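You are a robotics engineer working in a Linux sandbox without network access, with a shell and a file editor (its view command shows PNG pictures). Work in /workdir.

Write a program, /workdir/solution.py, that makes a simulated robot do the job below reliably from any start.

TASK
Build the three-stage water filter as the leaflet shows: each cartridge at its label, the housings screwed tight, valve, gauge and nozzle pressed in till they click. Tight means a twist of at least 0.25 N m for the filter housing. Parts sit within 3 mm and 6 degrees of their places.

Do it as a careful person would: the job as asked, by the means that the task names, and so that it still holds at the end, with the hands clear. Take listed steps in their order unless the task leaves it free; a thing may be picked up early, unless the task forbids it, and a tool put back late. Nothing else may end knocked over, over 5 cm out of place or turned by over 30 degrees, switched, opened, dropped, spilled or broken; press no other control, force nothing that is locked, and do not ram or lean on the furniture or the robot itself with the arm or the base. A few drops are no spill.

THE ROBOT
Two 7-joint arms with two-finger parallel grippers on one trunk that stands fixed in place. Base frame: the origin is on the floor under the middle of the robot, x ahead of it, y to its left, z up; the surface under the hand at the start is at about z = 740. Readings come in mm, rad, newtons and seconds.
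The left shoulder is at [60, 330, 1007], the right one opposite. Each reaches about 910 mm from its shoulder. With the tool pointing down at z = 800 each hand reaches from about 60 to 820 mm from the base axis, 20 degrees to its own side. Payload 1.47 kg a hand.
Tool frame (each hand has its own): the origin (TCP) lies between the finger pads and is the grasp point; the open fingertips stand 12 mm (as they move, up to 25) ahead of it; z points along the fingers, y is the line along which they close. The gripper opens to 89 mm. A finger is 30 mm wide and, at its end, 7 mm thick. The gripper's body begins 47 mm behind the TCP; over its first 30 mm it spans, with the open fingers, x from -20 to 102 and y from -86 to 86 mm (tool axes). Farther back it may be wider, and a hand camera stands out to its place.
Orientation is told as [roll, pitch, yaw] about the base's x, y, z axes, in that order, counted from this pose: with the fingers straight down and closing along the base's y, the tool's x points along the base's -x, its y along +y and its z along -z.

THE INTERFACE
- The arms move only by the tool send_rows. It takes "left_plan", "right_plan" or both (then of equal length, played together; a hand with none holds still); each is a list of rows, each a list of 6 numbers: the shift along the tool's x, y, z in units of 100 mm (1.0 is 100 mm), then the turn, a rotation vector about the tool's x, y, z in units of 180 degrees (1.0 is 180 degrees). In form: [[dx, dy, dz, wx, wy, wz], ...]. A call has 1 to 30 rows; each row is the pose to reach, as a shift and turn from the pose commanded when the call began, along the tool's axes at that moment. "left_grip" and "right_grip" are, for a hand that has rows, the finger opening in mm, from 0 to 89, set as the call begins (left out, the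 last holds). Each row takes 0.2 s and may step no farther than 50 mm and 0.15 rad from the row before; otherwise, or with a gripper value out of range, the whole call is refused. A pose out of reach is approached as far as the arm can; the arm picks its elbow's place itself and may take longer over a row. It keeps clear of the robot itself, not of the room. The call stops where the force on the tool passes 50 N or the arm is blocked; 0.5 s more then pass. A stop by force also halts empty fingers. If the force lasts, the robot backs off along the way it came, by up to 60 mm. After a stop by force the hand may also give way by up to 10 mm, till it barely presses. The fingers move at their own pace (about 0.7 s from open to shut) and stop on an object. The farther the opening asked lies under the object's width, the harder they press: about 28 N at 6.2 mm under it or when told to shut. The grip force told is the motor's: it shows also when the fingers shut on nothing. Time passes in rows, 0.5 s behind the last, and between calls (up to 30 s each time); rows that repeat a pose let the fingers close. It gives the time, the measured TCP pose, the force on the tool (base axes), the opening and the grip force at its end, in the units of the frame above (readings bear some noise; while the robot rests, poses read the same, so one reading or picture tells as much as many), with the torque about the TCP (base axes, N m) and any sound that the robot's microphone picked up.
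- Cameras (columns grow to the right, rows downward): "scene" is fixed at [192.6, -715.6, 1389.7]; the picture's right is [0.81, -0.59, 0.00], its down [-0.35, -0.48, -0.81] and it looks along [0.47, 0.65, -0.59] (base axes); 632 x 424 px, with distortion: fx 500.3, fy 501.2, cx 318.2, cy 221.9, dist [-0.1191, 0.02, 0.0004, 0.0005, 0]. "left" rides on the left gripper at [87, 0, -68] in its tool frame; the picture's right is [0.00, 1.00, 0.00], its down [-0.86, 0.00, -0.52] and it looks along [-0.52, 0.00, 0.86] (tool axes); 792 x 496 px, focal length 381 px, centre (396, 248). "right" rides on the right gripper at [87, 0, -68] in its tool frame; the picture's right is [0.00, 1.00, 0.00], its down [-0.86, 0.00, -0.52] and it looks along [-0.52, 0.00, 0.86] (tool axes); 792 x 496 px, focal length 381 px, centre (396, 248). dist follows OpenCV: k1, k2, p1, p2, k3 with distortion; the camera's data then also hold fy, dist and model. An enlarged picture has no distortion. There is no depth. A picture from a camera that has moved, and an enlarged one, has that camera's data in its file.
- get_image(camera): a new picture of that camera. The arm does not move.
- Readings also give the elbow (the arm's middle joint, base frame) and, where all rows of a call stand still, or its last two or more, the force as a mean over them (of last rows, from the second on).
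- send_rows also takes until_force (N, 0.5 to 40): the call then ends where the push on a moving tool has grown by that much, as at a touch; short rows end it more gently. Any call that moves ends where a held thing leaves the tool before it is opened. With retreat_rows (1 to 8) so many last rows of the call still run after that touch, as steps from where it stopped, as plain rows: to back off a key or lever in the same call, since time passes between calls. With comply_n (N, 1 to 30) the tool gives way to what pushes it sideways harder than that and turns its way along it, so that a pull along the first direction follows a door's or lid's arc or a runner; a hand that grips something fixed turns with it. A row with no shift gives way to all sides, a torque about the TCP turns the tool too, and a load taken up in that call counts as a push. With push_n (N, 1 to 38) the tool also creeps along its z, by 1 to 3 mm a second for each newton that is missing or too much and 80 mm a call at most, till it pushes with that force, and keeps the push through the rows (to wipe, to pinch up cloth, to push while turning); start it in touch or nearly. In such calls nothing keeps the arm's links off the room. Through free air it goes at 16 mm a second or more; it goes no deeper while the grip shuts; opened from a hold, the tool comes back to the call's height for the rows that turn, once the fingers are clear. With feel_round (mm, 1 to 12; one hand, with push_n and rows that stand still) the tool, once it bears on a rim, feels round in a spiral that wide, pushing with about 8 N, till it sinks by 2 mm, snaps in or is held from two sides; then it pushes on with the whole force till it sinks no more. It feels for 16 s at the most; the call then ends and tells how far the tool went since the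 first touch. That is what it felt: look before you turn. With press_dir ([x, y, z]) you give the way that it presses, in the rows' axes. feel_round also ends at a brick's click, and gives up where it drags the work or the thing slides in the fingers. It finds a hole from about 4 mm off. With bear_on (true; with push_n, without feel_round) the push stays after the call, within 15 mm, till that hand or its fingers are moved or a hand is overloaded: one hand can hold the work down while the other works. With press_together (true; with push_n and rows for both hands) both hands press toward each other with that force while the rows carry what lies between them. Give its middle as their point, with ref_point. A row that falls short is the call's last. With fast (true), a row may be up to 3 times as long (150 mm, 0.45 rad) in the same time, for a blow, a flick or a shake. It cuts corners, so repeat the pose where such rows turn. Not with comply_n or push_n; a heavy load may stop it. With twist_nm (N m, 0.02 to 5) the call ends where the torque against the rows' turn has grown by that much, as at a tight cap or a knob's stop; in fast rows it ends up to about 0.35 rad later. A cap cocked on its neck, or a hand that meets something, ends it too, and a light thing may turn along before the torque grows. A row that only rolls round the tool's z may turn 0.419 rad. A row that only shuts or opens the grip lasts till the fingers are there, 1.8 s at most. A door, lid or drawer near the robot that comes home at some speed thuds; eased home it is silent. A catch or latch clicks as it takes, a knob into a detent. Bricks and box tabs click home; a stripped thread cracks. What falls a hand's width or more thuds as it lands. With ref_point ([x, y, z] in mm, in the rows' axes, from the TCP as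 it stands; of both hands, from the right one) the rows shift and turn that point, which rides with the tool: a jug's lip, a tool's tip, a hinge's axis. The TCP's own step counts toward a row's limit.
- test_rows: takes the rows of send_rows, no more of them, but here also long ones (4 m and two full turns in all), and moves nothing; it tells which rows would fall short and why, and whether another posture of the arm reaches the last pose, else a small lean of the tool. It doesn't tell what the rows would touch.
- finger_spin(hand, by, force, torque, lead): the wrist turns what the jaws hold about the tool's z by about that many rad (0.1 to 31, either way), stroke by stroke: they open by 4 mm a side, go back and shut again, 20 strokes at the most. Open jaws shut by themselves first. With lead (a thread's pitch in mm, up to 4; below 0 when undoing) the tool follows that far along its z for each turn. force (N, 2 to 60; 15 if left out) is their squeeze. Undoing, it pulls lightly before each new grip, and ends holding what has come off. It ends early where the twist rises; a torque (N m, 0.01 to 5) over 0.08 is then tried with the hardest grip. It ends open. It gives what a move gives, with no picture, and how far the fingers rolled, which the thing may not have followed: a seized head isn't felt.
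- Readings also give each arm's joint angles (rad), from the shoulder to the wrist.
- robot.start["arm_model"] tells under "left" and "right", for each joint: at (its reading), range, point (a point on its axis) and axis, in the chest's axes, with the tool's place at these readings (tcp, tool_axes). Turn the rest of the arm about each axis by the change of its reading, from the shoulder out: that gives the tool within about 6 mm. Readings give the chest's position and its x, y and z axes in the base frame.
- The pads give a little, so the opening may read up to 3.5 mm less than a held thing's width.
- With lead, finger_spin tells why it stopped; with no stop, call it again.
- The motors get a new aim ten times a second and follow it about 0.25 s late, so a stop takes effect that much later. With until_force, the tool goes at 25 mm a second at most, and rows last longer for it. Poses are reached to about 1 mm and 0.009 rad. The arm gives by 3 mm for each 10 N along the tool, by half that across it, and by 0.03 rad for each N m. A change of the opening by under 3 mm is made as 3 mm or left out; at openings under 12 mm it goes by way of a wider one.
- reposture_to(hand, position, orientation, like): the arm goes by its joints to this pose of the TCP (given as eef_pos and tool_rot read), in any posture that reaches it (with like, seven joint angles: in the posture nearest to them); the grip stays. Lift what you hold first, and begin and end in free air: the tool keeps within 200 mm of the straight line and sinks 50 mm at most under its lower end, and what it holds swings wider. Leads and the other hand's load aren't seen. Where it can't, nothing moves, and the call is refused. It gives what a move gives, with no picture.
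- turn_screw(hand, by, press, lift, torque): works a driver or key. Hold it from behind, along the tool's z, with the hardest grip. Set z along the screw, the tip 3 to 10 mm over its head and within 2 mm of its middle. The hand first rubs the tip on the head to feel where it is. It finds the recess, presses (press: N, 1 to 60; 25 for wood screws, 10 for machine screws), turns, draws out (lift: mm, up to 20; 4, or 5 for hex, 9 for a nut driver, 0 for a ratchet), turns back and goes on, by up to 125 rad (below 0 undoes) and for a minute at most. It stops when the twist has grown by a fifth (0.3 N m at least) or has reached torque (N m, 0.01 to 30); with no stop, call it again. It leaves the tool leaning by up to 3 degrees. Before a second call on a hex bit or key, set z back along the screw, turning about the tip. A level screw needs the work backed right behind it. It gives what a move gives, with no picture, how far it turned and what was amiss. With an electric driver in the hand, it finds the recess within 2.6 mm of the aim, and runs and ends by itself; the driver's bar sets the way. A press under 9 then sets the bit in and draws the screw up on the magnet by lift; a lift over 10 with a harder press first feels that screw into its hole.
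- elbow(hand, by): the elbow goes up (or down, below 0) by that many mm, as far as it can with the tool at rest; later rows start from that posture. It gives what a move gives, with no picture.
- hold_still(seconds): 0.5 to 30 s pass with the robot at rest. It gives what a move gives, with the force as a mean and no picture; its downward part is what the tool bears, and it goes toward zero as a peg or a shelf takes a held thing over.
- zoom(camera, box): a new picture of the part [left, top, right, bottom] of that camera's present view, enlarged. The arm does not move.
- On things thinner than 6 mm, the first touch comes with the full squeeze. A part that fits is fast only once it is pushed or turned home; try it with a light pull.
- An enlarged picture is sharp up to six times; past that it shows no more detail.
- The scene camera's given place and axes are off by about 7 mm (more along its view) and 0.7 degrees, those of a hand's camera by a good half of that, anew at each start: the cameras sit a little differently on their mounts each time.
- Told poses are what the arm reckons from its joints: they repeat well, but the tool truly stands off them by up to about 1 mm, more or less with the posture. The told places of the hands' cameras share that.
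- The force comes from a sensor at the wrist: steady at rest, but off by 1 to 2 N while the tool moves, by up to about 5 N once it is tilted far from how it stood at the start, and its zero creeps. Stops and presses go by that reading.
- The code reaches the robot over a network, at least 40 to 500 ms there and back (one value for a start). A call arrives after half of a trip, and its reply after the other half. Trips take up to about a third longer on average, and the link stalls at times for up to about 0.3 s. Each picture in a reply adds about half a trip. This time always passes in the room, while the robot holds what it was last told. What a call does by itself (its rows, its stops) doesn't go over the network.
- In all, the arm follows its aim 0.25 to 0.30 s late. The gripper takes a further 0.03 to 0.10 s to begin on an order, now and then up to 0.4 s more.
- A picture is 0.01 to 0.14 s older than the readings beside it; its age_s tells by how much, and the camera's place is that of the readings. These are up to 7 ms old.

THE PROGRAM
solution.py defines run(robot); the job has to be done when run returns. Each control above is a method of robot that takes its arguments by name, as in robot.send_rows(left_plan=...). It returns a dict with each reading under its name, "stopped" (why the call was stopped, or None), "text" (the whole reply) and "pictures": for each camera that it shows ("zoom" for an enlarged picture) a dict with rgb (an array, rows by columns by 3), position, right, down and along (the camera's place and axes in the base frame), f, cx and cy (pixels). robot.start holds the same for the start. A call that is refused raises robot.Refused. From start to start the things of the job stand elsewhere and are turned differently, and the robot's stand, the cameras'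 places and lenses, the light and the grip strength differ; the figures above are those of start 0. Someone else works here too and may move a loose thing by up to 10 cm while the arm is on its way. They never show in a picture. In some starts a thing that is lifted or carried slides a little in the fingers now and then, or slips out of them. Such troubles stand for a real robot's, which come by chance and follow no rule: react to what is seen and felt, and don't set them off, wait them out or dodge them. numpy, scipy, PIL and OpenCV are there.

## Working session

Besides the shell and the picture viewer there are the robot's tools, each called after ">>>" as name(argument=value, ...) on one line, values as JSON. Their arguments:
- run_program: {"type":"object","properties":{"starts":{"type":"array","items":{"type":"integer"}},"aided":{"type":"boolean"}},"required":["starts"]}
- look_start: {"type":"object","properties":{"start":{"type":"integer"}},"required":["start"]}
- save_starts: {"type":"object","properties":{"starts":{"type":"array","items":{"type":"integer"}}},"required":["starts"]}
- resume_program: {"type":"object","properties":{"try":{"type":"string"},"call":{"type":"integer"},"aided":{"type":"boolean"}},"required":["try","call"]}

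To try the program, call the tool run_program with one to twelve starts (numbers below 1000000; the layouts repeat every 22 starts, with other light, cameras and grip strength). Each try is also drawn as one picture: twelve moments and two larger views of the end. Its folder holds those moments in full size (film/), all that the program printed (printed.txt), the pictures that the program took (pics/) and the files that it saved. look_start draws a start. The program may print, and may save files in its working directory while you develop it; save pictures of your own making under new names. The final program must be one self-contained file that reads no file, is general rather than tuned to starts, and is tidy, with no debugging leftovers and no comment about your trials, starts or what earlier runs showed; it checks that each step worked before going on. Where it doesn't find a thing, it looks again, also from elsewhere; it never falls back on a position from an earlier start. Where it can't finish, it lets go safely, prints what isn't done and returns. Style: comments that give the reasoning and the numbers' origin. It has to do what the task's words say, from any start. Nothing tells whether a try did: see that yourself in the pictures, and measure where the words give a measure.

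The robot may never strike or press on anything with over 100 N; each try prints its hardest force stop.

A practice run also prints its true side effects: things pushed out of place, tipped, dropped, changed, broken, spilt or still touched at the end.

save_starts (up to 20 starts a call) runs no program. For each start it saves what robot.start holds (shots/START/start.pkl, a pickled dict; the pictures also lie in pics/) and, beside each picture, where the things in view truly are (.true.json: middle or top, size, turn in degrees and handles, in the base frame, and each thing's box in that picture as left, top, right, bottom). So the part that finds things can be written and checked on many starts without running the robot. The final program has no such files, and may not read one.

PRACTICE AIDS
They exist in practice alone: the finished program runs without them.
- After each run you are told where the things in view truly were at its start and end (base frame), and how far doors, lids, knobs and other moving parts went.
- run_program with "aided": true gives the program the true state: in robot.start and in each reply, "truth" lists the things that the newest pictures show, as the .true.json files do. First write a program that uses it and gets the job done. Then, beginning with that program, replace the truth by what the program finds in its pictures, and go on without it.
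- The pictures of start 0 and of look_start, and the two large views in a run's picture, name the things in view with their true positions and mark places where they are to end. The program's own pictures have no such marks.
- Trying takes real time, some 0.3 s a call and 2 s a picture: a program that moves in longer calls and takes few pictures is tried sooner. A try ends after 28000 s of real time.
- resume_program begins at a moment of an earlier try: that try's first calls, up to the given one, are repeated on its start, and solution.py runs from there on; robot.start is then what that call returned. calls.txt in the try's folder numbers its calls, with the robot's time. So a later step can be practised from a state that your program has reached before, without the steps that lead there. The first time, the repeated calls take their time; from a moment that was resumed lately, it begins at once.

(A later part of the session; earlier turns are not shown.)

```bash
cd /workdir && cat src/p1_geom.py
```

```text
"""Builds the three-stage water filter in the order of its leaflet: seal rings, core tubes, cartridges,
housings, and then valve, gauge and nozzle.

The hands' cameras find all things by matching models of their shapes with the pictures. Each part is
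gripped so that it can be stood upright, is measured in the fingers, and is lowered by feel. Housings
are turned till they are tight, fittings are pressed till they click. Each step is checked by sight or
touch; after a slip, or when a thing has been moved, the robot looks again and does the step anew.
"""

import collections
import contextlib
import functools
import heapq
import itertools
import math
import re
import warnings

import cv2
import numpy as np
from scipy.ndimage import grey_dilation
from scipy.spatial.transform import Rotation

# ---------------------------------------------------------------------------
# Poses. A pose is a 4 x 4 matrix; lengths are in mm, angles in rad.
# ---------------------------------------------------------------------------

UP = np.array([0.0, 0.0, 1.0])
rad = math.radians


def pose(rotation=None, position=(0, 0, 0)):
    result = np.eye(4)
    if rotation is not None:
        result[:3, :3] = rotation
    result[:3, 3] = position
    return result


def shift(x=0.0, y=0.0, z=0.0):
    return pose(None, (x, y, z))


def turn(x=0.0, y=0.0, z=0.0):
    """The pose that turns by the rotation vector (x, y, z)."""
    return pose(Rotation.from_rotvec((x, y, z)).as_matrix())


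def inverse(p):
    return pose(p[:3, :3].T, -p[:3, :3].T @ p[:3, 3])


def apply(p, points):
    return np.asarray(points) @ p[:3, :3].T + p[:3, 3]


def unit(v):
    return v / np.maximum(np.linalg.norm(v, axis=-1, keepdims=True), 1e-9)


def rotation_vector(p):
    return Rotation.from_matrix(p[:3, :3]).as_rotvec()


def wrap(angle):
    return (angle + math.pi) % (2 * math.pi) - math.pi


def yaw_of(p):
    return math.atan2(p[1, 0], p[0, 0])


def tilt_of(p):
    """How far the z axis of a pose leans from the vertical."""
    return math.acos(np.clip(p[2, 2], -1, 1))


def along(origin, z_axis):
    """Some pose whose z axis is the given one."""
    z = unit(np.asarray(z_axis, float))
    x = unit(np.cross((0, 1, 0) if abs(z[1]) < 0.9 else (1, 0, 0), z))
    return pose(np.column_stack([x, np.cross(z, x), z]), origin)


# ---------------------------------------------------------------------------
# Solids. Each can tell its edges as seen from a point, which lines of sight it
# blocks, and how far points are from it. The same models thus serve for finding
# things in pictures and for keeping the arms off them.
# ---------------------------------------------------------------------------

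NO_EDGE = np.zeros((0, 3)), np.zeros((0, 3))
SKIN = 0.2  # solids shrink by this for sight tests, or they would hide their own edges


def slab(start, direction, low, high):
    """The stretch of start + t * direction that lies between low and high."""
    direction = np.where(np.abs(direction) < 1e-9, 1e-9, direction)
    a, b = (low - start) / direction, (high - start) / direction
    return np.minimum(a, b), np.maximum(a, b)


def spread(low, high, step):
    """The middles of equal cells, about `step` wide, between low and high."""
    count = max(1, round((high - low) / step))
    return low + (np.arange(count) + 0.5) * (high - low) / count


def line_points(a, b, step):
    count = max(1, int(np.linalg.norm(b - a) / step))
    share = (np.arange(count)[:, None] + 0.5) / count
    return a + share * (b - a), np.tile(unit(b - a), (count, 1))


class Rod:
    """A cylinder or cone from a to b, maybe with a bore, or with lines round it at some distances
    from a. Smooth joints show no rims."""

    def __init__(self, a, b, radius, end_radius=None, bore=0.0, colour=None, clear=False, rims=True, lines=()):
        a, b = (np.array((0, 0, e) if np.isscalar(e) else e, float) for e in (a, b))
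        self.frame = along(a, b - a)
        self.back = inverse(self.frame)
        self.length = np.linalg.norm(b - a)
        self.radii = (radius, radius if end_radius is None else end_radius)
        self.bore, self.colour, self.clear = bore, colour, clear
        self.rims = [(z, r) for z, outer in zip((0, self.length), self.radii) for r in (outer, bore) if r and rims]
        self.lines = [(z, radius) for z in lines]
        self.hull = apply(self.frame, [(r * math.cos(a), r * math.sin(a), z) for z, r in zip((0, self.length), self.radii)
                                       for a in spread(0, 2 * math.pi, 0.3)])
        self.middle = (a + b) / 2

    def edges(self, eye, step):
        eye = apply(self.back, eye)
        pieces = [NO_EDGE]
        distinct = math.hypot(*eye[:2]) / np.linalg.norm(eye) > step / 4  # seen from afar and aslant, lines run together
        for z, r in self.rims + self.lines * int(distinct):
            angles = np.linspace(0, 2 * math.pi, max(8, int(2 * math.pi * r / step)), False)
            c, s = np.cos(angles), np.sin(angles)
            pieces.append((np.column_stack([r * c, r * s, z + 0 * c]), np.column_stack([-s, c, 0 * c])))
        # The two flanks lie where the lines of sight just touch the mantle.
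        r0, r1 = self.radii
        touch = (r0 + (r1 - r0) * eye[2] / self.length) / max(math.hypot(*eye[:2]), 1e-6)
        if abs(touch) < 1:
            for side in (-1, 1):
                angle = math.atan2(eye[1], eye[0]) + side * math.acos(touch)
                out = np.array([math.cos(angle), math.sin(angle), 0])
                pieces.append(line_points(r0 * out, r1 * out + self.length * UP, step))
        points, tangents = (np.vstack(p) for p in zip(*pieces))
        return apply(self.frame, points), tangents @ self.frame[:3, :3].T

    def skin(self, step):
        """Points spread over the mantle and both ends."""
        outer = max(self.radii)
        rings = [(np.interp(z, (0, self.length), self.radii), z) for z in spread(0, self.length, step)]
        rings += [(r, z) for r in spread(self.bore, outer, step) for z in (0, self.length)]
        return apply(self.frame, [(r * math.cos(a), r * math.sin(a), z) for r, z in rings
                                  for a in spread(0, 2 * math.pi, step / r)])

    def hides(self, points, eye):
        start = apply(self.back, points)
        ray = apply(self.back, eye) - start
        a = np.maximum((ray[:, :2] ** 2).sum(1), 1e-9)
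        nearest = -(start[:, :2] * ray[:, :2]).sum(1) / a
        miss = (start[:, :2] ** 2).sum(1) - a * nearest ** 2

        def within(radius):
            half = np.sqrt(np.maximum(radius ** 2 - miss, 0) / a)
            return nearest - half, nearest + half

        enter, leave = slab(start[:, 2], ray[:, 2], SKIN, self.length - SKIN)
        first, last = within(min(self.radii) - SKIN)
        enter, leave = np.maximum(np.maximum(enter, first), 0), np.minimum(np.minimum(leave, last), 1)
        hidden = enter < leave
        if self.bore:
            first, last = within(self.bore + SKIN)
            hidden &= (enter < first) | (leave > last)
        return hidden

    def distance(self, points):
        local = apply(self.back, points)
        radial = np.hypot(local[..., 0], local[..., 1]) - max(self.radii)
        axial = np.abs(local[..., 2] - self.length / 2) - self.length / 2
        return (np.hypot(np.maximum(radial, 0), np.maximum(axial, 0))
                + np.minimum(np.maximum(radial, axial), 0))


class Block:
    """A box between two corners, given in the axes of `frame`."""

    def __init__(self, low, high, colour=None, frame=np.eye(4)):
        low, high = np.array(low, float), np.array(high, float)
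        self.frame = frame @ shift(*(low + high) / 2)
        self.back = inverse(self.frame)
        self.half = np.abs(high - low) / 2
        self.colour, self.clear = colour, False
        self.middle = self.frame[:3, 3]
        self.hull = self.edges(None, 4)[0]

    def edges(self, eye, step):
        pieces = []
        for axis, sign_a, sign_b in itertools.product(range(3), (-1, 1), (-1, 1)):
            if self.half[axis] > 1:
                pieces.append(line_points(*(np.roll((end, sign_a, sign_b), axis) * self.half
                                            for end in (-1, 1)), step))
        points, tangents = (np.vstack(p) for p in zip(*pieces))
        return apply(self.frame, points), tangents @ self.frame[:3, :3].T

    def skin(self, step):
        points = []
        for axis in range(3):
            lines = [(-h, h) if i == axis else spread(-h, h, step) for i, h in enumerate(self.half)]
            points += itertools.product(*lines)
        return apply(self.frame, points)

    def hides(self, points, eye):
        start = apply(self.back, points)
        enter, leave = slab(start, apply(self.back, eye) - start, SKIN - self.half, self.half - SKIN)
        return (np.maximum(enter.max(1), 0) < np.minimum(leave.min(1), 1)) & (self.half.min() > SKIN)

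    def distance(self, points):
        excess = np.abs(apply(self.back, points)) - self.half
        return np.linalg.norm(np.maximum(excess, 0), axis=-1) + np.minimum(excess.max(-1), 0)


def hidden_by(solids, points, eye):
    hidden = np.zeros(len(points), bool)
    for solid in solids:
        if not solid.clear:
            hidden |= solid.hides(points, eye)
    return hidden


def visible_edges(solids, eye, step):
    """Points on the edges that are seen from `eye`, and their directions."""
    points, tangents = (np.vstack(p) for p in zip(*(s.edges(eye, step) for s in solids)))
    seen = ~hidden_by(solids, points, eye)
    return points[seen], tangents[seen]
```

```bash
cd /workdir && cat src/p2_models.py src/p3_kin.py
```

```text
# ---------------------------------------------------------------------------
# The things of the job, with sizes measured in calibrated pictures. A part's z
# axis points up once it is fitted, and its origin is then its lowest point.
# ---------------------------------------------------------------------------

TABLE = 740.0


class Kind:
    """The shape of a thing, and the ways in which it can rest on a level top.

    `telling` are the colours by which it is looked for. A rest is a pose on the plane
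    z = 0 and the turn about the vertical after which it looks the same (0: any turn).
    `holds` are the heights on its axis at which it may be gripped, the best first.
    `spots` name the points at which a colour shows that is not that of a whole solid.
    """

    def __init__(self, name, solids, telling, rests, holds=(), **spots):
        self.name, self.solids, self.telling, self.rests, self.holds = name, solids, telling, rests, holds
        self.spots = spots
        self.reversible = any(period == math.pi for _, period in rests)  # both ends are alike
        self.one_sided = any(period and rest[2, 2] > 0.9 for rest, period in rests)  # its turn about its axis shows
        self.fine = np.vstack([s.skin(2 if holds else 4) for s in solids])  # to judge grips by
        self.top = self.fine[:, 2].max()
        self.middle = (self.fine.min(0) + self.fine.max(0)) / 2
        self.radius = np.linalg.norm(self.fine - self.middle, axis=1).max() + 2
        skins = [s.skin(np.clip(self.radius / 12, 2.5, 10)) for s in solids]
        self.skin = np.vstack(skins)
        self.colours = np.concatenate([[s.colour or ""] * len(p) for s, p in zip(solids, skins)])

    def propped(self):
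        """Rough poses in which a fallen part may lean on other things, or lie on top of them."""
        if self.radius > 60:
            return []
        flat = self.top < 10
        tilts = (20, 45, 70) if flat else (30, 55, 72) if self.reversible else (55, 72, 108, 125)
        leaning = [turn(y=rad(tilt)) @ turn(z=roll) for tilt in tilts for roll in ((1.6, -1.6) if self.one_sided else (0,))]
        level = [rest for rest, _ in self.rests[:2]]
        poses = [(where, 0) for where in leaning] + [(where, height) for where in level for height in (4, 22, 30, 44)]
        poses += [(where, 30) for where in leaning if flat or abs(where[2, 2]) < 0.4]
        return [shift(*-apply(where, self.middle)[:2], height - apply(where, self.fine)[:, 2].min()) @ where for where, height in poses]

    def marks(self, where):
        """For each telling colour, some of the points at which it shows."""
        return {colour: apply(where, points) for colour, points in self.own_marks(*np.round(4 * where[2, :3])).items()}

    @functools.lru_cache(None)
    def own_marks(self, *up):
        """Faces that look upward count if there are any, as the others lie in shade. "Busy" stands
        for sharp contrasts, which show all over a small thing."""
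        above, below = (np.min([s.distance(self.skin + lift * unit(np.array(up))) for s in self.solids if not s.clear], 0)
                        for lift in (1.5, -1.5))
        for counted in ((above > 0.7) & (below < -0.7), True):
            marks = {colour: self.skin if colour == "busy" else self.skin[counted & (self.colours == colour)]
                     for colour in self.telling}
            marks = {colour: np.random.default_rng(0).permutation(points)[:40]
                     for colour, points in {**marks, **self.spots}.items() if len(points) > 5}
            if marks:
                break
        return marks


class Thing:
    """One thing of some kind, where it is believed to be."""

    def __init__(self, kind, where):
        self.kind, self.pose = kind, where
        self.fitted = False
        self.doubted = False  # it seemed gone once

    @property
    def middle(self):
        return apply(self.pose, self.kind.middle)

    @property
    def skin(self):
        return apply(self.pose, self.kind.skin)

    def hides(self, points, eye):
        rays = unit(points - eye)
        if not (np.linalg.norm(np.cross(rays, self.middle - eye), axis=1) < self.kind.radius).any():
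            return np.zeros(len(points), bool)
        back = inverse(self.pose)
        return hidden_by(self.kind.solids, apply(back, points), apply(back, eye))

    def distance(self, points):
        local = apply(inverse(self.pose), points)
        return np.min([s.distance(local) for s in self.kind.solids], axis=0)


def standing(period=0.0, height=0.0):
    return shift(z=height), period


def lying(radius, centre, roll=0.0, period=2 * math.pi):
    """On its side; at roll 0 the thing's x axis points down."""
    return shift(z=radius) @ turn(y=math.pi / 2) @ turn(z=roll) @ shift(z=-centre), period


def peg(x, y, low, high, radius, **options):
    return Rod((x, y, low), (x, y, high), radius, **options)


# The manifold's x axis runs from IN to OUT, and its labels lie toward -y.
DECK, BOSS_TOP, PORT_TOP = 30.0, 44.0, 46.0
BOSSES = (-88.0, 0.0, 88.0)
VALVE_PORT, GAUGE_PORT, NOZZLE_PORT = (-168.0, -28.0), (-168.0, 32.0), (168.0, 0.0)
LABELS = [Block((x - 33, -54, DECK), (x + 33, -36, DECK)) for x in BOSSES]
MANIFOLD = Kind(
    "manifold",
    [Block((-198, -59, 0), (198, 59, DECK), "blue"), *LABELS,
     *(peg(x, 0, DECK, BOSS_TOP, 21.7, bore=6.8, colour="blue") for x in BOSSES),
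     *(peg(x, y, DECK, PORT_TOP, 11, bore=bore, colour="white")
       for (x, y), bore in ((VALVE_PORT, 5.2), (GAUGE_PORT, 4.2), (NOZZLE_PORT, 6.2))),
     *(Block((end * 198, -14, 0), (end * 222, 14, 3)) for end in (-1, 1))],
    ("blue", "white"), [standing(2 * math.pi)])

# The leaflet leans back by 30 degrees over its foot plate. It is told by its six blue drawings.
BOARD = shift(y=-93, z=4) @ turn(x=rad(60))
DRAWINGS = [(-131, 42), (0, 59), (134, 64), (-127, 199), (0, 170), (140, 170)]
LEAFLET = Kind(
    "leaflet", [Block((-210, 0, -3), (210, 300, 0), frame=BOARD), Block((-210, -93, 0), (210, 96, 4))],
    (), [standing(2 * math.pi)],
    blue=apply(BOARD, [(x + dx, y, 0) for x, y in DRAWINGS for dx in (-35, 0, 35)]))

# The holder and the two blocks lie along their z axes, so that they are gripped like rods.
POSTS, POST_TOP, PEG_TOP, PEG_RADIUS = (-90.0, 0.0, 90.0), 18.0, 21.0, 21.0
HOLDER = Kind(
    "seal holder",
    [Block((-125, -30, 0), (125, 30, 6), "wood"),
     *(peg(x, 0, 6, POST_TOP, 25.5, colour="wood") for x in POSTS),
     *(peg(x, 0, POST_TOP, PEG_TOP, PEG_RADIUS, colour="wood") for x in POSTS)],
    ("wood",), [standing(math.pi)])
TUBE_BLOCK = Kind(
    "tube block", [Block((-15, -24, -74), (15, 24, 74), "wood")],
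    ("wood",), [lying(15, 0, period=math.pi)], holds=(0, -25, 25, -55, 55))
FITTING_BLOCK = Kind(
    "fitting block", [Block((-11, -24, -89), (11, 24, 89), "wood")],
    ("wood",), [lying(11, 0, period=math.pi)], holds=(0, -30, 30, -55, 55, -75, 75))

RING_BORE, RING_RADIUS, RING_HEIGHT = 23.1, 28.0, 4.0
RING = Kind("seal ring", [Rod(0, RING_HEIGHT, RING_RADIUS, bore=RING_BORE, colour="red")],
            ("red",), [standing(height=POST_TOP), standing(), standing(height=DECK)])
# The tube's grey goes from black to brighter than the table with the light, so it is told by its nine slots.
TUBE = Kind("core tube", [Rod(0, 88, 6.4, bore=5, lines=[z + side for z in range(20, 69, 6) for side in (-0.8, 0.8)])],
            (), [lying(6.4, 44, period=math.pi), standing()], holds=(78, 64, 44), slotted=[(0, 0, z) for z in range(21, 68, 2)])
CARTRIDGES = {
    colour: Kind(name, [Rod(low, high, radius, bore=7.3, colour=colour, rims=radius == 19)
                        for low, high, radius in ((0, 5, 19), (5, 67, 18.3), (67, 72, 19))],
                 (colour, "busy") if colour == "dark" else (colour,), [standing(), lying(19, 36, period=math.pi)], holds=(58, 46, 34))
    for colour, name in (("white", "sediment cartridge"), ("dark", "carbon cartridge"),
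                         ("orange", "resin cartridge"))}
HOUSING = Kind(
    "filter housing",
    [Rod(0, 14, 27, bore=22.7, colour="blue"), Rod(14, 87, 25.9, clear=True, rims=False),
     Rod(87, 94, 25.9, 21, clear=True, rims=False)],
    ("blue",), [lying(27, 47), standing(), (shift(z=94) @ turn(x=math.pi), 0.0)], holds=(62, 48, 74, 34))

# The fittings' stems go 14 mm into a port or into the block, whose holes end 8 mm over the table.
STEM, IN_BLOCK = 14.0, 8.0


def barrel(low, high, radius, colour=None):
    """A turned piece of a fitting, with a chamfer of a fifth of its radius at each end."""
    cut = radius / 5
    return [Rod(low, low + cut, radius - cut, radius, colour=colour), Rod(high - cut, high, radius, radius - cut, colour=colour),
            Rod(low + cut, high - cut, radius, colour=colour, rims=False)]


VALVE = Kind(
    "inlet valve",
    [*barrel(0, 17, 5, "white"), *barrel(STEM, 54, 9.5, "white"), *barrel(52, 64, 6),
     Rod((9, 0, 34), (12.6, 0, 34), 5), Block((12.6, -3.3, 21.3), (16.7, 3.3, 46.7), "red")],
    ("white", "red"),
    [*(lying(9.5, 34, rad(roll)) for roll in (72, -72, 130, -130, 180)), standing(2 * math.pi, IN_BLOCK)],
    holds=(38, 46, 30, 20))
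NEEDLE = rad(-135)  # where the dial's zero lies
GAUGE = Kind(
    "pressure gauge",
    [*barrel(0, 16, 4), Rod(STEM + 0.5, 26.4, 7, colour="brass"), Rod(26.4, 43, 18.8, colour="dark"), Rod(43.9, 44.2, 17.4, colour="white")],
    ("dark", "white", "brass", "busy"),
    [lying(19, 35), standing(), standing(height=IN_BLOCK), (shift(z=44) @ turn(x=math.pi), 0.0)],
    holds=(42, 36))
SPOUT = [(0, 0, 48), (0, 0, 68), (3.3, 0, 74), (10, 0, 77), (19, 0, 77), (24.5, 0, 74.5), (26, 0, 70), (26, 0, 64.5)]
NOZZLE = Kind(
    "outlet nozzle",
    [*barrel(0, 17, 6), *barrel(STEM, 48, 9.5),
     *(Rod(a, b, 3.8, rims=False) for a, b in zip(SPOUT, SPOUT[1:]))],
    (),
    [lying(9.5, 34, rad(78)), lying(9.5, 34, rad(-78)), standing(2 * math.pi, IN_BLOCK)],
    holds=(33, 40, 26, 18), gleam=[(0, 0, z) for z in range(3, 68, 5)] + SPOUT[1:] * 2)

# The places that hold parts ready: for a kind, what holds it, and its poses in that thing's frame.
SEATS = {TUBE: (TUBE_BLOCK, [shift(9, 0, z) @ turn(y=-math.pi / 2) for z in (-50, 0, 50)])}


# ---------------------------------------------------------------------------
# The hand, in the tool frame. Each finger rides on a 55 mm parallel link, so its
# tip moves ahead as it closes.
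# ---------------------------------------------------------------------------

WIDEST = 89.0
PAD = 15.0  # half the width of a finger
CAMERA = shift(86.5, 0, -67.7) @ turn(y=-rad(31.2))  # z is its line of sight


def link_angle(opening):
    return math.asin((35.5 - (WIDEST - opening) / 2) / 55)


def fingertip(opening):
    """How far the fingertips stand ahead of the TCP."""
    return 55 * math.cos(link_angle(opening)) - 30


@functools.lru_cache(None)
def fingers(opening):
    tip, swing = fingertip(opening), link_angle(WIDEST) - link_angle(opening)
    elbow = np.array([35, -91]) + np.array([46, 17]) * math.cos(swing) + np.array([-17, 46]) * math.sin(swing)
    solids = []
    for side in (-1, 1):
        pad, joint = side * opening / 2, (0, side * elbow[0], elbow[1])
        knuckle, link = (pad + side * 11, tip - 46), (0, pad + side * 26, tip - 61)
        solids += [Block((-PAD - 1, pad, tip - 44), (PAD + 1, pad + side * 7, tip)),
                   Block((-12, pad + side * 7, tip - 40), (12, pad + side * 13, tip - 11)),
                   Rod((-14, *knuckle), (14, *knuckle), 8), Rod((0, *knuckle), link, 9),
                   Rod(link, joint, 7), Rod(joint, (0, side * 35, -91), 7)]
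    return solids


# The end and the far side of each open pad, as they stand out against the table in the hand's own camera.
PADS = Kind("pads", [Block((x0, y, z0), (x1, y, z1)) for y in (-WIDEST / 2, WIDEST / 2)
                     for x0, z0, x1, z1 in ((-11, 10.6, 11, 10.6), (-14.8, -20, -14.8, 7))], (), [])
PALM = [Block((-25, -52, -95), (25, 52, -48)), Block((-36, -50, -150), (36, 50, -95)),
        Block((-58, -15, -125), (-33, 15, -86)), Rod(-270, -150, 42),
        Rod((35, 0, -128), (85, 0, -95), 8), Block((-14, -14, -26), (14, 14, 0), frame=CAMERA)]
# ---------------------------------------------------------------------------
# The arms: kinematics, and the commands of the robot in base-frame poses.
# ---------------------------------------------------------------------------

TOOL_DOWN = np.diag([-1.0, 1.0, -1.0])  # the tool's axes where roll, pitch and yaw read zero
JOINT_RESERVE = 0.1    # plans stay this far from the joints' ends, to leave room for corrections
LEAST_EASE = 0.1       # reached with the elbow some 10 mm short of its full stretch
WRIST_BEND = (-1.2, 2.3)  # joint 6: beyond these the hand folds onto the forearm
WILLING = np.array([1, 1, 0.3, 1, 0.6, 1, 1])  # joint 3 swings the elbow aside, so it is spared


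def axis_turns(axis, angles):
    """Rotation matrices about one axis, by Rodrigues' formula."""
    x, y, z = axis
    k = np.array([[0, -z, y], [z, 0, -x], [-y, x, 0]])
    return np.eye(3) + np.sin(angles)[:, None, None] * k + (1 - np.cos(angles))[:, None, None] * (k @ k)


class Chain:
    """The kinematics of one arm, for many postures at once."""

    def __init__(self, model, chest):
        self.zero, self.limits = np.array(model["at"]), np.array(model["range"])
        self.points = apply(chest, model["point"])
        self.axes = unit(np.array(model["axis"]) @ chest[:3, :3].T)
        self.tool = chest @ pose(Rotation.from_matrix(np.array(model["tool_axes"]).T).as_matrix(), model["tcp"])
        self.shoulder = self.points[0]

    def forward(self, joints):
        """The tool's poses, and a point on and the direction of each joint's axis."""
        joints = np.atleast_2d(joints)
        frames = np.tile(np.eye(4), (len(joints), 1, 1))
        points, axes = [], []
        for i, (point, axis) in enumerate(zip(self.points, self.axes)):
            points.append(frames[:, :3, :3] @ point + frames[:, :3, 3])
            axes.append(frames[:, :3, :3] @ axis)
            frames[:, :3, :3] = frames[:, :3, :3] @ axis_turns(axis, joints[:, i] - self.zero[i])
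            frames[:, :3, 3] = points[-1] - frames[:, :3, :3] @ point
        return frames @ self.tool, np.stack(points, 1), np.stack(axes, 1)

    def slopes(self, joints):
        """The tool's poses and how each joint moves it; 300 mm weigh as much as one radian."""
        tools, points, axes = self.forward(joints)
        return tools, np.concatenate([np.cross(axes, tools[:, None, :3, 3] - points) / 300, axes], 2)

    def solve(self, targets, seeds=None):
        """Postures for tool poses, and which of them are fit for use."""
        targets = np.reshape(targets, (-1, 4, 4))
        joints = self.first_guess(targets) if seeds is None else np.array(np.broadcast_to(seeds, (len(targets), 7)))
        busy = np.arange(len(targets))
        for _ in range(30):
            tools, slopes = self.slopes(joints[busy])
            error = np.hstack([(targets[busy, :3, 3] - tools[:, :3, 3]) / 300, Rotation.from_matrix(
                targets[busy, :3, :3] @ tools[:, :3, :3].transpose(0, 2, 1)).as_rotvec()])
            far = np.linalg.norm(error, axis=1) > 1e-3
            busy = busy[far]
            if not len(busy):
                break
            slopes = slopes[far] * WILLING[:, None]
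            step = WILLING * np.linalg.solve(slopes @ slopes.transpose(0, 2, 1) + 1e-3 * np.eye(7),
                                             slopes @ error[far, :, None])[..., 0]
            joints[busy] += step / np.maximum(1, np.abs(step).max(1, keepdims=True) / 0.4)
            joints[busy, 3] = np.maximum(joints[busy, 3], 0.4)
        if seeds is None:
            joints[:, 6] = wrap(joints[:, 6])
        good = ((joints > self.limits[:, 0] + JOINT_RESERVE) & (joints < self.limits[:, 1] - JOINT_RESERVE)).all(1)
        good &= (joints[:, 5] > WRIST_BEND[0]) & (joints[:, 5] < WRIST_BEND[1])
        good &= self.ease(joints) > LEAST_EASE
        good[busy] = False
        return joints, good

    def first_guess(self, targets):
        """The elbow straight above the line from shoulder to wrist, far from the table."""
        wrist = targets[:, :3, 3] - 250 * targets[:, :3, 2] - self.shoulder
        joints = np.tile([0, 0.3, 0, 1.5, 0, 1.2, 0], (len(targets), 1)).astype(float)
        joints[:, 0] = np.arctan2(wrist[:, 1], wrist[:, 0]) * self.axes[0, 2]
        # The last joint only rolls the tool, so it is set at once and not searched for.
        tools, _, axes = self.forward(joints)
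        joints[:, 6] = np.arctan2((np.cross(tools[:, :3, 0], targets[:, :3, 0]) * axes[:, 6]).sum(1),
                                  (tools[:, :3, 0] * targets[:, :3, 0]).sum(1))
        return joints

    def can_roll(self, joints, angle):
        """Whether the last joint has the range to turn a hanging tool so far about the vertical."""
        rolled = joints[6] + angle * self.forward(joints)[2][0, 6, 2]
        return self.limits[6, 0] + JOINT_RESERVE < rolled < self.limits[6, 1] - JOINT_RESERVE

    def ease(self, joints):
        """How readily the tool moves in its hardest direction: zero in a singular posture."""
        return np.linalg.svd(self.slopes(joints)[1], compute_uv=False)[:, -1]
```

```bash
cd /workdir && cat src/p4_vision.py
```

```text
# ---------------------------------------------------------------------------
# Seeing. Colours suggest where a thing may be; its model's edges, matched with
# the edges in the pictures, then say whether and exactly where it is there.
# ---------------------------------------------------------------------------

FAINT = 5.0  # grey levels per pixel: an edge this steep counts half; the grain makes about 1.5
TRIALS = np.random.default_rng(0).normal(size=(2500, 6)) * (np.arange(2500) > 0)[:, None]
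USUAL_CAST = np.float32((1.03, 1, 0.91))  # of the table under the room's warm light
CELL = 4.0   # mm, of the plan of the table on which colours are gathered


def ramp(values, zero, one):
    return np.clip((values - zero) / (one - zero), 0, 1)


def morph(image, operation, size):
    return cv2.morphologyEx(image, operation, np.ones((size, size)))


def twist(x):
    return shift(*x[:3]) @ turn(*x[3:])


class View:
    """One picture of a hand's camera."""

    def __init__(self, picture, arm):
        self.arm, self.tool, self.opening = arm, arm.pose, round(arm.opening)
        axes = np.column_stack([picture[name] for name in ("right", "down", "along")])
        self.told = pose(Rotation.from_matrix(axes).as_matrix(), picture["position"])
        self.focal, self.centre = picture["f"], np.array([picture["cx"], picture["cy"]]) - 0.5
        rgb = cv2.GaussianBlur(picture["rgb"].astype(np.float32), (0, 0), 0.8)
        # Most of what is not strongly coloured is the grey table, which gives light and colour cast away.
        rgb /= USUAL_CAST
        some = rgb[::4, ::4].reshape(-1, 3)
        plain = some[(some.min(1) > 0.78 * some.max(1)) & (some.max(1) > 70)]
        rgb /= np.median(plain, axis=0) if len(plain) > 300 else 130
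        self.size = rgb.shape[1::-1]
        self.colours = self.sort_colours(rgb)
        grey = rgb.mean(2, keepdims=True)
        vivid = 75 * (grey + 1.5 * (rgb - grey))  # edges between colours are trusted more than those of shadows
        self.slopes = [cv2.Sobel(vivid, -1, *order, scale=1 / 8) for order in ((1, 0), (0, 1))]
        self.align()

    @staticmethod
    def sort_colours(rgb):
        """How well each pixel passes for each colour. The table is (1, 1, 1); the bounds are
        those between which the parts stay from deep shade to glare."""
        light = rgb.mean(2)
        warm, cold = ((rgb[..., i] - rgb[..., 1]) / (3 * light + 0.1) for i in (0, 2))
        hue, depth = np.degrees(np.arctan2(cold, warm)), np.hypot(warm, cold)
        plain = ramp(depth, 0.09, 0.05)
        contrast = morph(light, cv2.MORPH_GRADIENT, 5)
        streaks = morph(morph(light, cv2.MORPH_TOPHAT, 11), cv2.MORPH_DILATE, 3)
        cracks = morph(light, cv2.MORPH_BLACKHAT, 7)
        slots = morph(morph(cracks / (light + cracks + 0.1), cv2.MORPH_CLOSE, 13), cv2.MORPH_OPEN, 5)  # side by side, not alone

        def hues(low, high, least):
            return ramp(hue, low - 7, low) * ramp(hue, high + 7, high) * ramp(depth, least / 2, least)

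        colours = {"blue": hues(95, 145, 0.11), "red": hues(-15, 12, 0.13), "orange": hues(-50, -24, 0.2),
                   "wood": hues(-64, -32, 0.07) * ramp(depth, 0.26, 0.19), "brass": hues(-78, -55, 0.18),
                   "white": plain * ramp(light, 1.1, 1.35), "dark": plain * ramp(light, 0.85, 0.6),
                   "busy": plain * ramp(contrast, 0.15, 0.45), "gleam": plain * ramp(streaks, 0.1, 0.35),
                   "slotted": ramp(morph(depth, cv2.MORPH_DILATE, 5), 0.14, 0.07) * ramp(slots, 0.03, 0.12),
                   "pink": ramp(warm, 0, 0.15), "table": ramp(depth, 0.07, 0.04) * ramp(light, 0.3, 0.5)}
        return {name: (255 * share).astype(np.uint8) for name, share in colours.items()}

    def align(self):
        """Takes on the camera's mounting as it is known now."""
        self.frame = self.told @ self.arm.mounting
        self.back, self.eye = inverse(self.frame), self.frame[:3, 3]
        self.free = 1 - self.outline(fingers(self.opening), self.tool, 4)

    def project(self, points):
        local = apply(self.back, points)
        return self.centre + self.focal * local[..., :2] / np.maximum(local[..., 2:], 1), local[..., 2]

    def outline(self, solids, where, margin):
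        """The pixels that solids cover, and `margin` pixels round them."""
        mask = np.zeros(self.size[::-1], np.uint8)
        for solid in solids:
            pixels, depth = self.project(apply(where, solid.hull))
            if (depth > 10).sum() > 2:
                cv2.fillConvexPoly(mask, cv2.convexHull(pixels[depth > 10].round().astype(np.int32)), 1)
        return cv2.dilate(mask, np.ones((2 * margin + 1,) * 2))

    def sample(self, image, pixels):
        pixels = np.float32(pixels).reshape(len(pixels), -1, 2)
        return cv2.remap(image, pixels, None, cv2.INTER_LINEAR)

    def sees(self, points, things=()):
        pixels, depth = self.project(points)
        seen = (depth > 20) & (pixels > 4).all(1) & (pixels < np.array(self.size) - 5).all(1)
        seen[seen] = self.free[tuple(pixels[seen, ::-1].round().astype(int).T)] > 0
        for thing in things:
            seen[seen] = ~thing.hides(points[seen], self.eye)
        return seen

    def on_plan(self, image, height, corner, cells):
        """An image of this view as it falls on a level plane, in cells from `corner` on."""
        lens = np.array([[self.focal, 0, self.centre[0]], [0, self.focal, self.centre[1]], [0, 0, 1]])
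        plane = np.array([[CELL, 0, corner[0]], [0, CELL, corner[1]], [0, 0, height], [0, 0, 1]])
        return cv2.warpPerspective(image, lens @ self.back[:3] @ plane, tuple(cells),
                                   flags=cv2.WARP_INVERSE_MAP | cv2.INTER_LINEAR)


class Edges:
    """A thing's visible edges in one view, and what the picture shows across each of their points."""

    def __init__(self, thing, view, others):
        self.view = view
        pixel = np.linalg.norm(thing.middle - view.eye) / view.focal
        step = max(1.5, thing.kind.radius / 40, 3 * pixel)
        points, tangents = visible_edges(thing.kind.solids, apply(inverse(thing.pose), view.eye), step)
        points = apply(thing.pose, points)
        seen = view.sees(points, others) | (thing.kind is PADS)
        self.points, tangents = points[seen], tangents[seen] @ thing.pose[:3, :3].T
        self.pixels, depth = view.project(self.points)
        motion = (view.focal * view.back[:2, :3] - (self.pixels - view.centre)[..., None] * view.back[2, :3])
        motion /= depth[:, None, None]
        self.normals = unit((motion @ tangents[..., None])[..., 0])[:, ::-1] * (1, -1)
        self.pixels_per_mm = (self.normals[:, None] @ motion)[:, 0]

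    def slopes(self, frame):
        """By how many pixels each point moves across its edge with a twist in the given frame."""
        linear = self.pixels_per_mm @ frame[:3, :3]
        return np.hstack([linear, np.cross(apply(inverse(frame), self.points), linear)])

    def crests(self, reach):
        """For each point and each pixel up to `reach` across its edge: how clear an edge runs
        there alongside it (0 to 1), and its exact distance."""
        offsets = np.arange(-reach - 1, reach + 2)
        if not len(self.points):
            return np.zeros((2, 0, 2 * reach + 1))
        spots = self.pixels[:, None] + offsets[:, None] * self.normals[:, None]
        gx, gy = (self.view.sample(image, spots) for image in self.view.slopes)
        nx, ny = self.normals.T[..., None, None]
        across = np.linalg.norm(gx * nx + gy * ny, axis=2)
        steep = np.maximum(across - 2 * np.linalg.norm(gx * ny - gy * nx, axis=2), 0)[:, 1:-1]
        before, here, after = across[:, :-2], across[:, 1:-1], across[:, 2:]
        clear = ((here >= before) & (here > after)) * steep ** 2 / (steep ** 2 + FAINT ** 2)
        return clear, offsets[1:-1] + np.clip((after - before) / np.maximum(4 * here - 2 * (before + after), 1e-6), -0.5, 0.5)

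    def nearest(self, reach):
        """The distance to the best edge within `reach` of each point, and its weight."""
        clear, distance = self.crests(reach)
        best = (clear * np.exp(-0.5 * (distance / (0.6 * reach)) ** 2)).argmax(1)[:, None]
        return np.take_along_axis(distance, best, 1)[:, 0], np.take_along_axis(clear, best, 1)[:, 0]


def best_views(thing, views, others, count=3):
    """The views that show a thing largest."""
    some = thing.skin[::len(thing.kind.skin) // 30]
    worth = [view.sees(some, others).mean() / np.linalg.norm(thing.middle - view.eye) for view in views]
    return [views[i] for i in np.argsort(worth)[::-1][:count] if worth[i] > 0.3 * max(worth)]


def robust_step(slopes, distances, weights, so_far, scale):
    """A least-squares step, in units of the prior's spread, that ignores stray edges. As the
    errors of neighbouring points go together, each counts as if it were 2 pixels unsure."""
    step = np.zeros(len(so_far))
    for _ in range(5):
        weighted = slopes.T * weights / (1 + ((distances - slopes @ step) / scale) ** 2) / 2 ** 2
        step = np.linalg.solve(weighted @ slopes + np.eye(len(step)), weighted @ distances - so_far)
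    return step


def colour_shares(thing, views, others, frame=np.eye(4), twists=np.zeros((1, 6))):
    """How much of its telling colours a thing would show after each of some small twists."""
    shares = []
    for colour, points in thing.kind.marks(thing.pose).items():
        seen = [view.sees(points, others if colour in thing.kind.spots else [thing, *others]) for view in views]
        if np.sum(seen) > 5:
            local = apply(inverse(frame), points)
            moved = apply(frame, local + twists[:, None, :3] + np.cross(twists[:, None, 3:], local))
            shares.append(np.hstack([view.sample(view.colours[colour], view.project(moved[:, some])[0])
                                     for view, some in zip(views, seen) if some.any()]).mean(1) / 255)
    return np.mean(shares, 0) if shares else np.full(len(twists), 0.1)


def weigh(kind, edges, colours):
    """One figure from the two kinds of evidence. Chrome mirrors the table, so its outline says less
    than its gleam."""
    trust = 0.4 if "gleam" in kind.spots else 1
    return np.maximum(edges, 0) ** trust * colours ** (1.5 - trust)


def fit(thing, views, others, doubt, frame=None, rough=False):
    """Moves a thing's pose onto its edges and colours in the views. `doubt` is the spread of the
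    pose so far, as a twist in `frame` (if left out: the base's axes, at the thing's middle)."""
    frame = shift(*thing.middle) if frame is None else frame
    start, doubt, total = inverse(frame) @ thing.pose, np.array(doubt, float), np.zeros(6)
    others = [other for other in others if other is not thing]
    # First all points vote on many trial poses: that is not misled by highlights and stripes.
    for share, reach in ((1, 0),) if rough else ((1, 0), (0.35, 0), (0, 3), (0, 2)):
        edges = [Edges(thing, view, others) for view in views]
        if sum(len(e.points) for e in edges) < 10:
            return
        centre = frame @ shift(*total[:3] * doubt[:3])
        slopes = np.vstack([e.slopes(centre) for e in edges]) * doubt
        if share:
            blur = share * np.percentile(np.linalg.norm(slopes, axis=1), 80)
            reach = int(min(2.5 * blur, 50)) + 2
            clear = np.vstack([e.crests(reach)[0] for e in edges])
            width = max(1.5, 0.3 * blur)
            votes = grey_dilation(clear, structure=-(np.arange(-int(width), int(width) + 1)[None] / (width + 1)) ** 2)
            trials = share * TRIALS[:700 if rough else None] * (doubt > 0)
            few = slice(None, None, len(slopes) // 250 + 1)
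            places = np.clip(np.rint(slopes[few] @ trials.T).astype(int) + reach, 0, 2 * reach)
            tally = weigh(thing.kind, np.take_along_axis(votes[few], places, 1).mean(0),
                          colour_shares(thing, views, others, centre, trials * doubt) + 0.05)
            total = total + trials[(tally * (1 - 0.008 * ((total + trials) ** 2).sum(1))).argmax()]
        else:
            distances, weights = (np.concatenate(part) for part in zip(*(e.nearest(reach) for e in edges)))
            total = total + robust_step(slopes, distances, weights, total, reach / 3)
        thing.pose = frame @ twist(total * doubt) @ start


def support(thing, views, others):
    """For each point on a thing's edges that is in sight, how well the views bear it out (0 to 1)."""
    others = [other for other in others if other is not thing]
    found = [Edges(thing, view, others).nearest(3) for view in views]
    return np.array([share for distances, weights in found for share in weights * ramp(np.abs(distances), 2.5, 1)])


def edge_share(thing, views, others):
    shares = support(thing, views, others)
    return shares.mean() if len(shares) > 15 else 0.0


def merit(thing, views, others):
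    """How well the views bear a thing out, from 0 to 1."""
    others = [other for other in others if other is not thing]
    return weigh(thing.kind, edge_share(thing, views, others), colour_shares(thing, views, others)[0])


def dial_turn(gauge, views):
    """By how much a gauge is turned from its pose so far. Its red needle rests on the dial's zero.
    The needle is thinner than a pixel's blur, so it only tinges the white."""
    angles = np.radians(np.arange(360))
    needle = np.array([(r, 0, 44) for r in range(4, 13)]) @ axis_turns(UP, angles + NEEDLE).transpose(0, 2, 1)
    tinge = sum(view.sample(view.colours["pink"], view.project(apply(gauge.pose, needle))[0]).mean(1) for view in views)
    peak = np.maximum(tinge - (tinge.max() + np.median(tinge)) / 2, 0)
    return np.angle(peak @ np.exp(1j * angles))


def calibrate(arms, manifold, views):
    """Finds how the hands' cameras really sit, from views of the manifold and of their own pads.
    The priors are the 4 mm and 0.4 degrees by which their mountings are said to be off, and the
    millimetre by which an arm may stand off its told pose, differently in each view."""
    doubt = np.array([(4, 4, 4, 0.007, 0.007, 0.007)] * len(arms) + [(10, 10, 0, 0, 0, 0.03)]
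                     + [(0.7, 0.7, 0.7, 0.002, 0.002, 0.002)] * len(views))
    twists, frame = np.zeros(doubt.shape), manifold.pose
    for stage, reach in enumerate((16, 12, 8, 6, 10, 6, 4, 3, 2, 2)):
        found = []
        for i, view in enumerate(views, len(arms) + 1):
            # The pads are so near that they lie within reach only once the manifold has done the rough work.
            for thing in [Thing(MANIFOLD, manifold.pose @ twist(twists[i]))] + [Thing(PADS, view.tool)] * (stage > 3):
                edges = Edges(thing, view, ())
                slopes = np.zeros((len(edges.points), *doubt.shape))
                slopes[:, arms.index(view.arm)] = -edges.slopes(view.frame)
                if thing.kind is MANIFOLD:
                    slopes[:, i] = slopes[:, len(arms)] = edges.slopes(thing.pose)
                found.append(((slopes * doubt).reshape(-1, doubt.size), *edges.nearest(reach)))
        so_far = (twists / np.maximum(doubt, 1e-9)).ravel()
        twists += robust_step(*map(np.concatenate, zip(*found)), so_far, reach / 3).reshape(-1, 6) * doubt
        manifold.pose = frame @ twist(twists[len(arms)])
        for arm, error in zip(arms, twists):
            arm.mounting = twist(error)
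        for view in views:
            view.align()


class Plan:
    """The colours that several views show over a part of the table, seen from above."""

    def __init__(self, views, known, low, high, refuted=()):
        self.views, self.known, self.refuted = views, known, refuted
        self.corner = np.array(low, float)
        self.cells = np.ceil((np.array(high) - low) / CELL).astype(int)
        self.pictures, self.levels = {}, {}

    def unexplained(self, view, colour):
        """The pixels of a colour, leaving out those that known things account for."""
        if (view, colour) not in self.pictures:
            counts = view.free.copy()
            for thing in self.known:
                solids = [s for s in thing.kind.solids if s.colour == colour or thing.kind in (LEAFLET, RING) and colour != "wood"
                          or colour in ("busy", "gleam", "slotted") and s.colour not in ("wood", "blue")]
                if solids:
                    counts &= 1 - view.outline(solids, thing.pose, 3)
            self.pictures[view, colour] = np.dstack([view.colours[colour] * counts / np.float32(255), counts])
        return self.pictures[view, colour]

    def share(self, colour, height):
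        """For each cell, the share of the views that show a colour at that height above it."""
        level = 8 * round(height / 8)
        if (colour, level) not in self.levels:
            both = sum(view.on_plan(self.unexplained(view, colour), level, self.corner, self.cells) for view in self.views)
            self.levels[colour, level] = both[..., 0] / (both[..., 1] + 0.3)
        return self.levels[colour, level]

    def table(self):
        """The outline of the table's top, the largest grey patch, less a rim of 40 mm."""
        grey = morph(np.uint8(self.share("table", TABLE) > 0.55), cv2.MORPH_OPEN, 7)
        patch = max(cv2.findContours(grey, cv2.RETR_EXTERNAL, cv2.CHAIN_APPROX_SIMPLE)[0], key=cv2.contourArea)
        top = cv2.erode(cv2.fillConvexPoly(0 * grey, cv2.convexHull(patch), 1), np.ones((21, 21)), borderValue=0)
        return np.float32(cv2.convexHull(cv2.findNonZero(top))[:, 0] * CELL + self.corner)

    def suspects(self, kind, rest, period, table):
        """Poses in one kind of rest at which a thing's colours show, the likeliest first."""
        allowed = np.zeros(self.cells[::-1], np.uint8)
        cv2.fillConvexPoly(allowed, np.int32((table - self.corner) / CELL), 1)
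        found, marks = [], kind.marks(shift(z=TABLE) @ rest)
        for yaw in np.arange(0, period - 0.01, rad(5 if kind.radius > 100 else 15)) if period else (0,):
            tally = allowed
            for colour, points in marks.items():
                points = apply(turn(z=yaw), points)
                tally = tally * sum(np.roll(self.share(colour, z), (-round(y / CELL), -round(x / CELL)), (0, 1))
                                    for x, y, z in points) / len(points)
            rows, columns = np.nonzero((tally == cv2.dilate(tally, np.ones((7, 7)))) & (tally > 0.2 * tally.max()))
            found += [(tally[r, c], (c, r), yaw) for r, c in zip(rows, columns)]
        for _, cell, yaw in sorted(found, reverse=True)[:150]:
            yield shift(*self.corner + CELL * np.array(cell), TABLE) @ turn(z=yaw) @ rest

    def possible(self, thing, propped):
        """Whether a thing would have something to rest on, and not be inside another."""
        skin = thing.skin
        gaps = np.array([other.distance(skin) for other in self.known] + [skin[:, 2] - TABLE])
        resting = gaps[:-1].min() < 7 if propped else gaps.min() < 4
        return resting and (gaps < -2).mean(1).max() < (0.2 if propped else 0.35) and (gaps[:-1] < 1).mean(1).max(initial=0) < 0.45

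    def worth(self, thing, views):
        """A match's merit, cut down if known things account for its colours, or if it has misled before."""
        own = shown = 0.1
        for view, (colour, points) in itertools.product(views, thing.kind.marks(thing.pose).items()):
            pixels = view.project(points[view.sees(points, self.known)])[0]
            if len(pixels):
                own += view.sample(self.unexplained(view, colour), pixels)[..., 0].sum()
                shown += view.sample(view.colours[colour], pixels).sum() / 255
        misled = sum(other.kind is thing.kind and np.linalg.norm(other.middle - thing.middle) < 8 for other in self.refuted)
        return merit(thing, views, self.known) * ramp(own / shown, 0.1, 0.7) * 0.7 ** misled

    def search(self, kind, table, fallen=False):
        """The best match for a kind of thing that is not one of the known things, and its merit.
        A thing that may have fallen is also looked for on top of the others, and leaning on them."""
        holder, seats = SEATS.get(kind, (None, ()))
        seated = self.best(kind, [([thing.pose @ seat for thing in self.known if thing.kind is holder for seat in seats], 0)])
        if seated[0] > 0.2:
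            return seated
        level = self.best(kind, [(self.suspects(kind, rest, period, table), period) for rest, period in kind.rests])
        level = level if level[0] > seated[0] else seated
        if not fallen or level[0] > 0.5 or not kind.propped:
            return level
        propped = self.best(kind, [(self.suspects(kind, rest, 2 * math.pi, table), 1) for rest in kind.propped], True)
        return propped if propped[0] > level[0] + 0.05 else level

    def best(self, kind, groups, propped=False):
        tried = []
        for poses, period in groups:
            turning = (0.03 if kind.radius > 100 else 0.12) * bool(period)
            doubt = np.array((5, 5, 4 * propped, 0.12 * propped, 0.12 * propped, turning))
            things = (thing for thing in (Thing(kind, where) for where in poses) if self.possible(thing, propped))
            for thing in itertools.islice(things, 16 if period and not propped else 8):
                views = best_views(thing, self.views, self.known, 2 + propped)
                fit(thing, views, self.known, doubt, rough=True)
                tried.append((self.worth(thing, views), thing, doubt))
        best = 0, None
        for _, thing, doubt in sorted(tried, key=lambda entry: -entry[0])[:5]:
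            views = best_views(thing, self.views, self.known, 4)
            fit(thing, views, self.known, doubt * (0.8 if propped else 0.45))
            if self.possible(thing, propped):
                best = max(best, (self.worth(thing, views), thing), key=lambda pair: pair[0])
        return best
```

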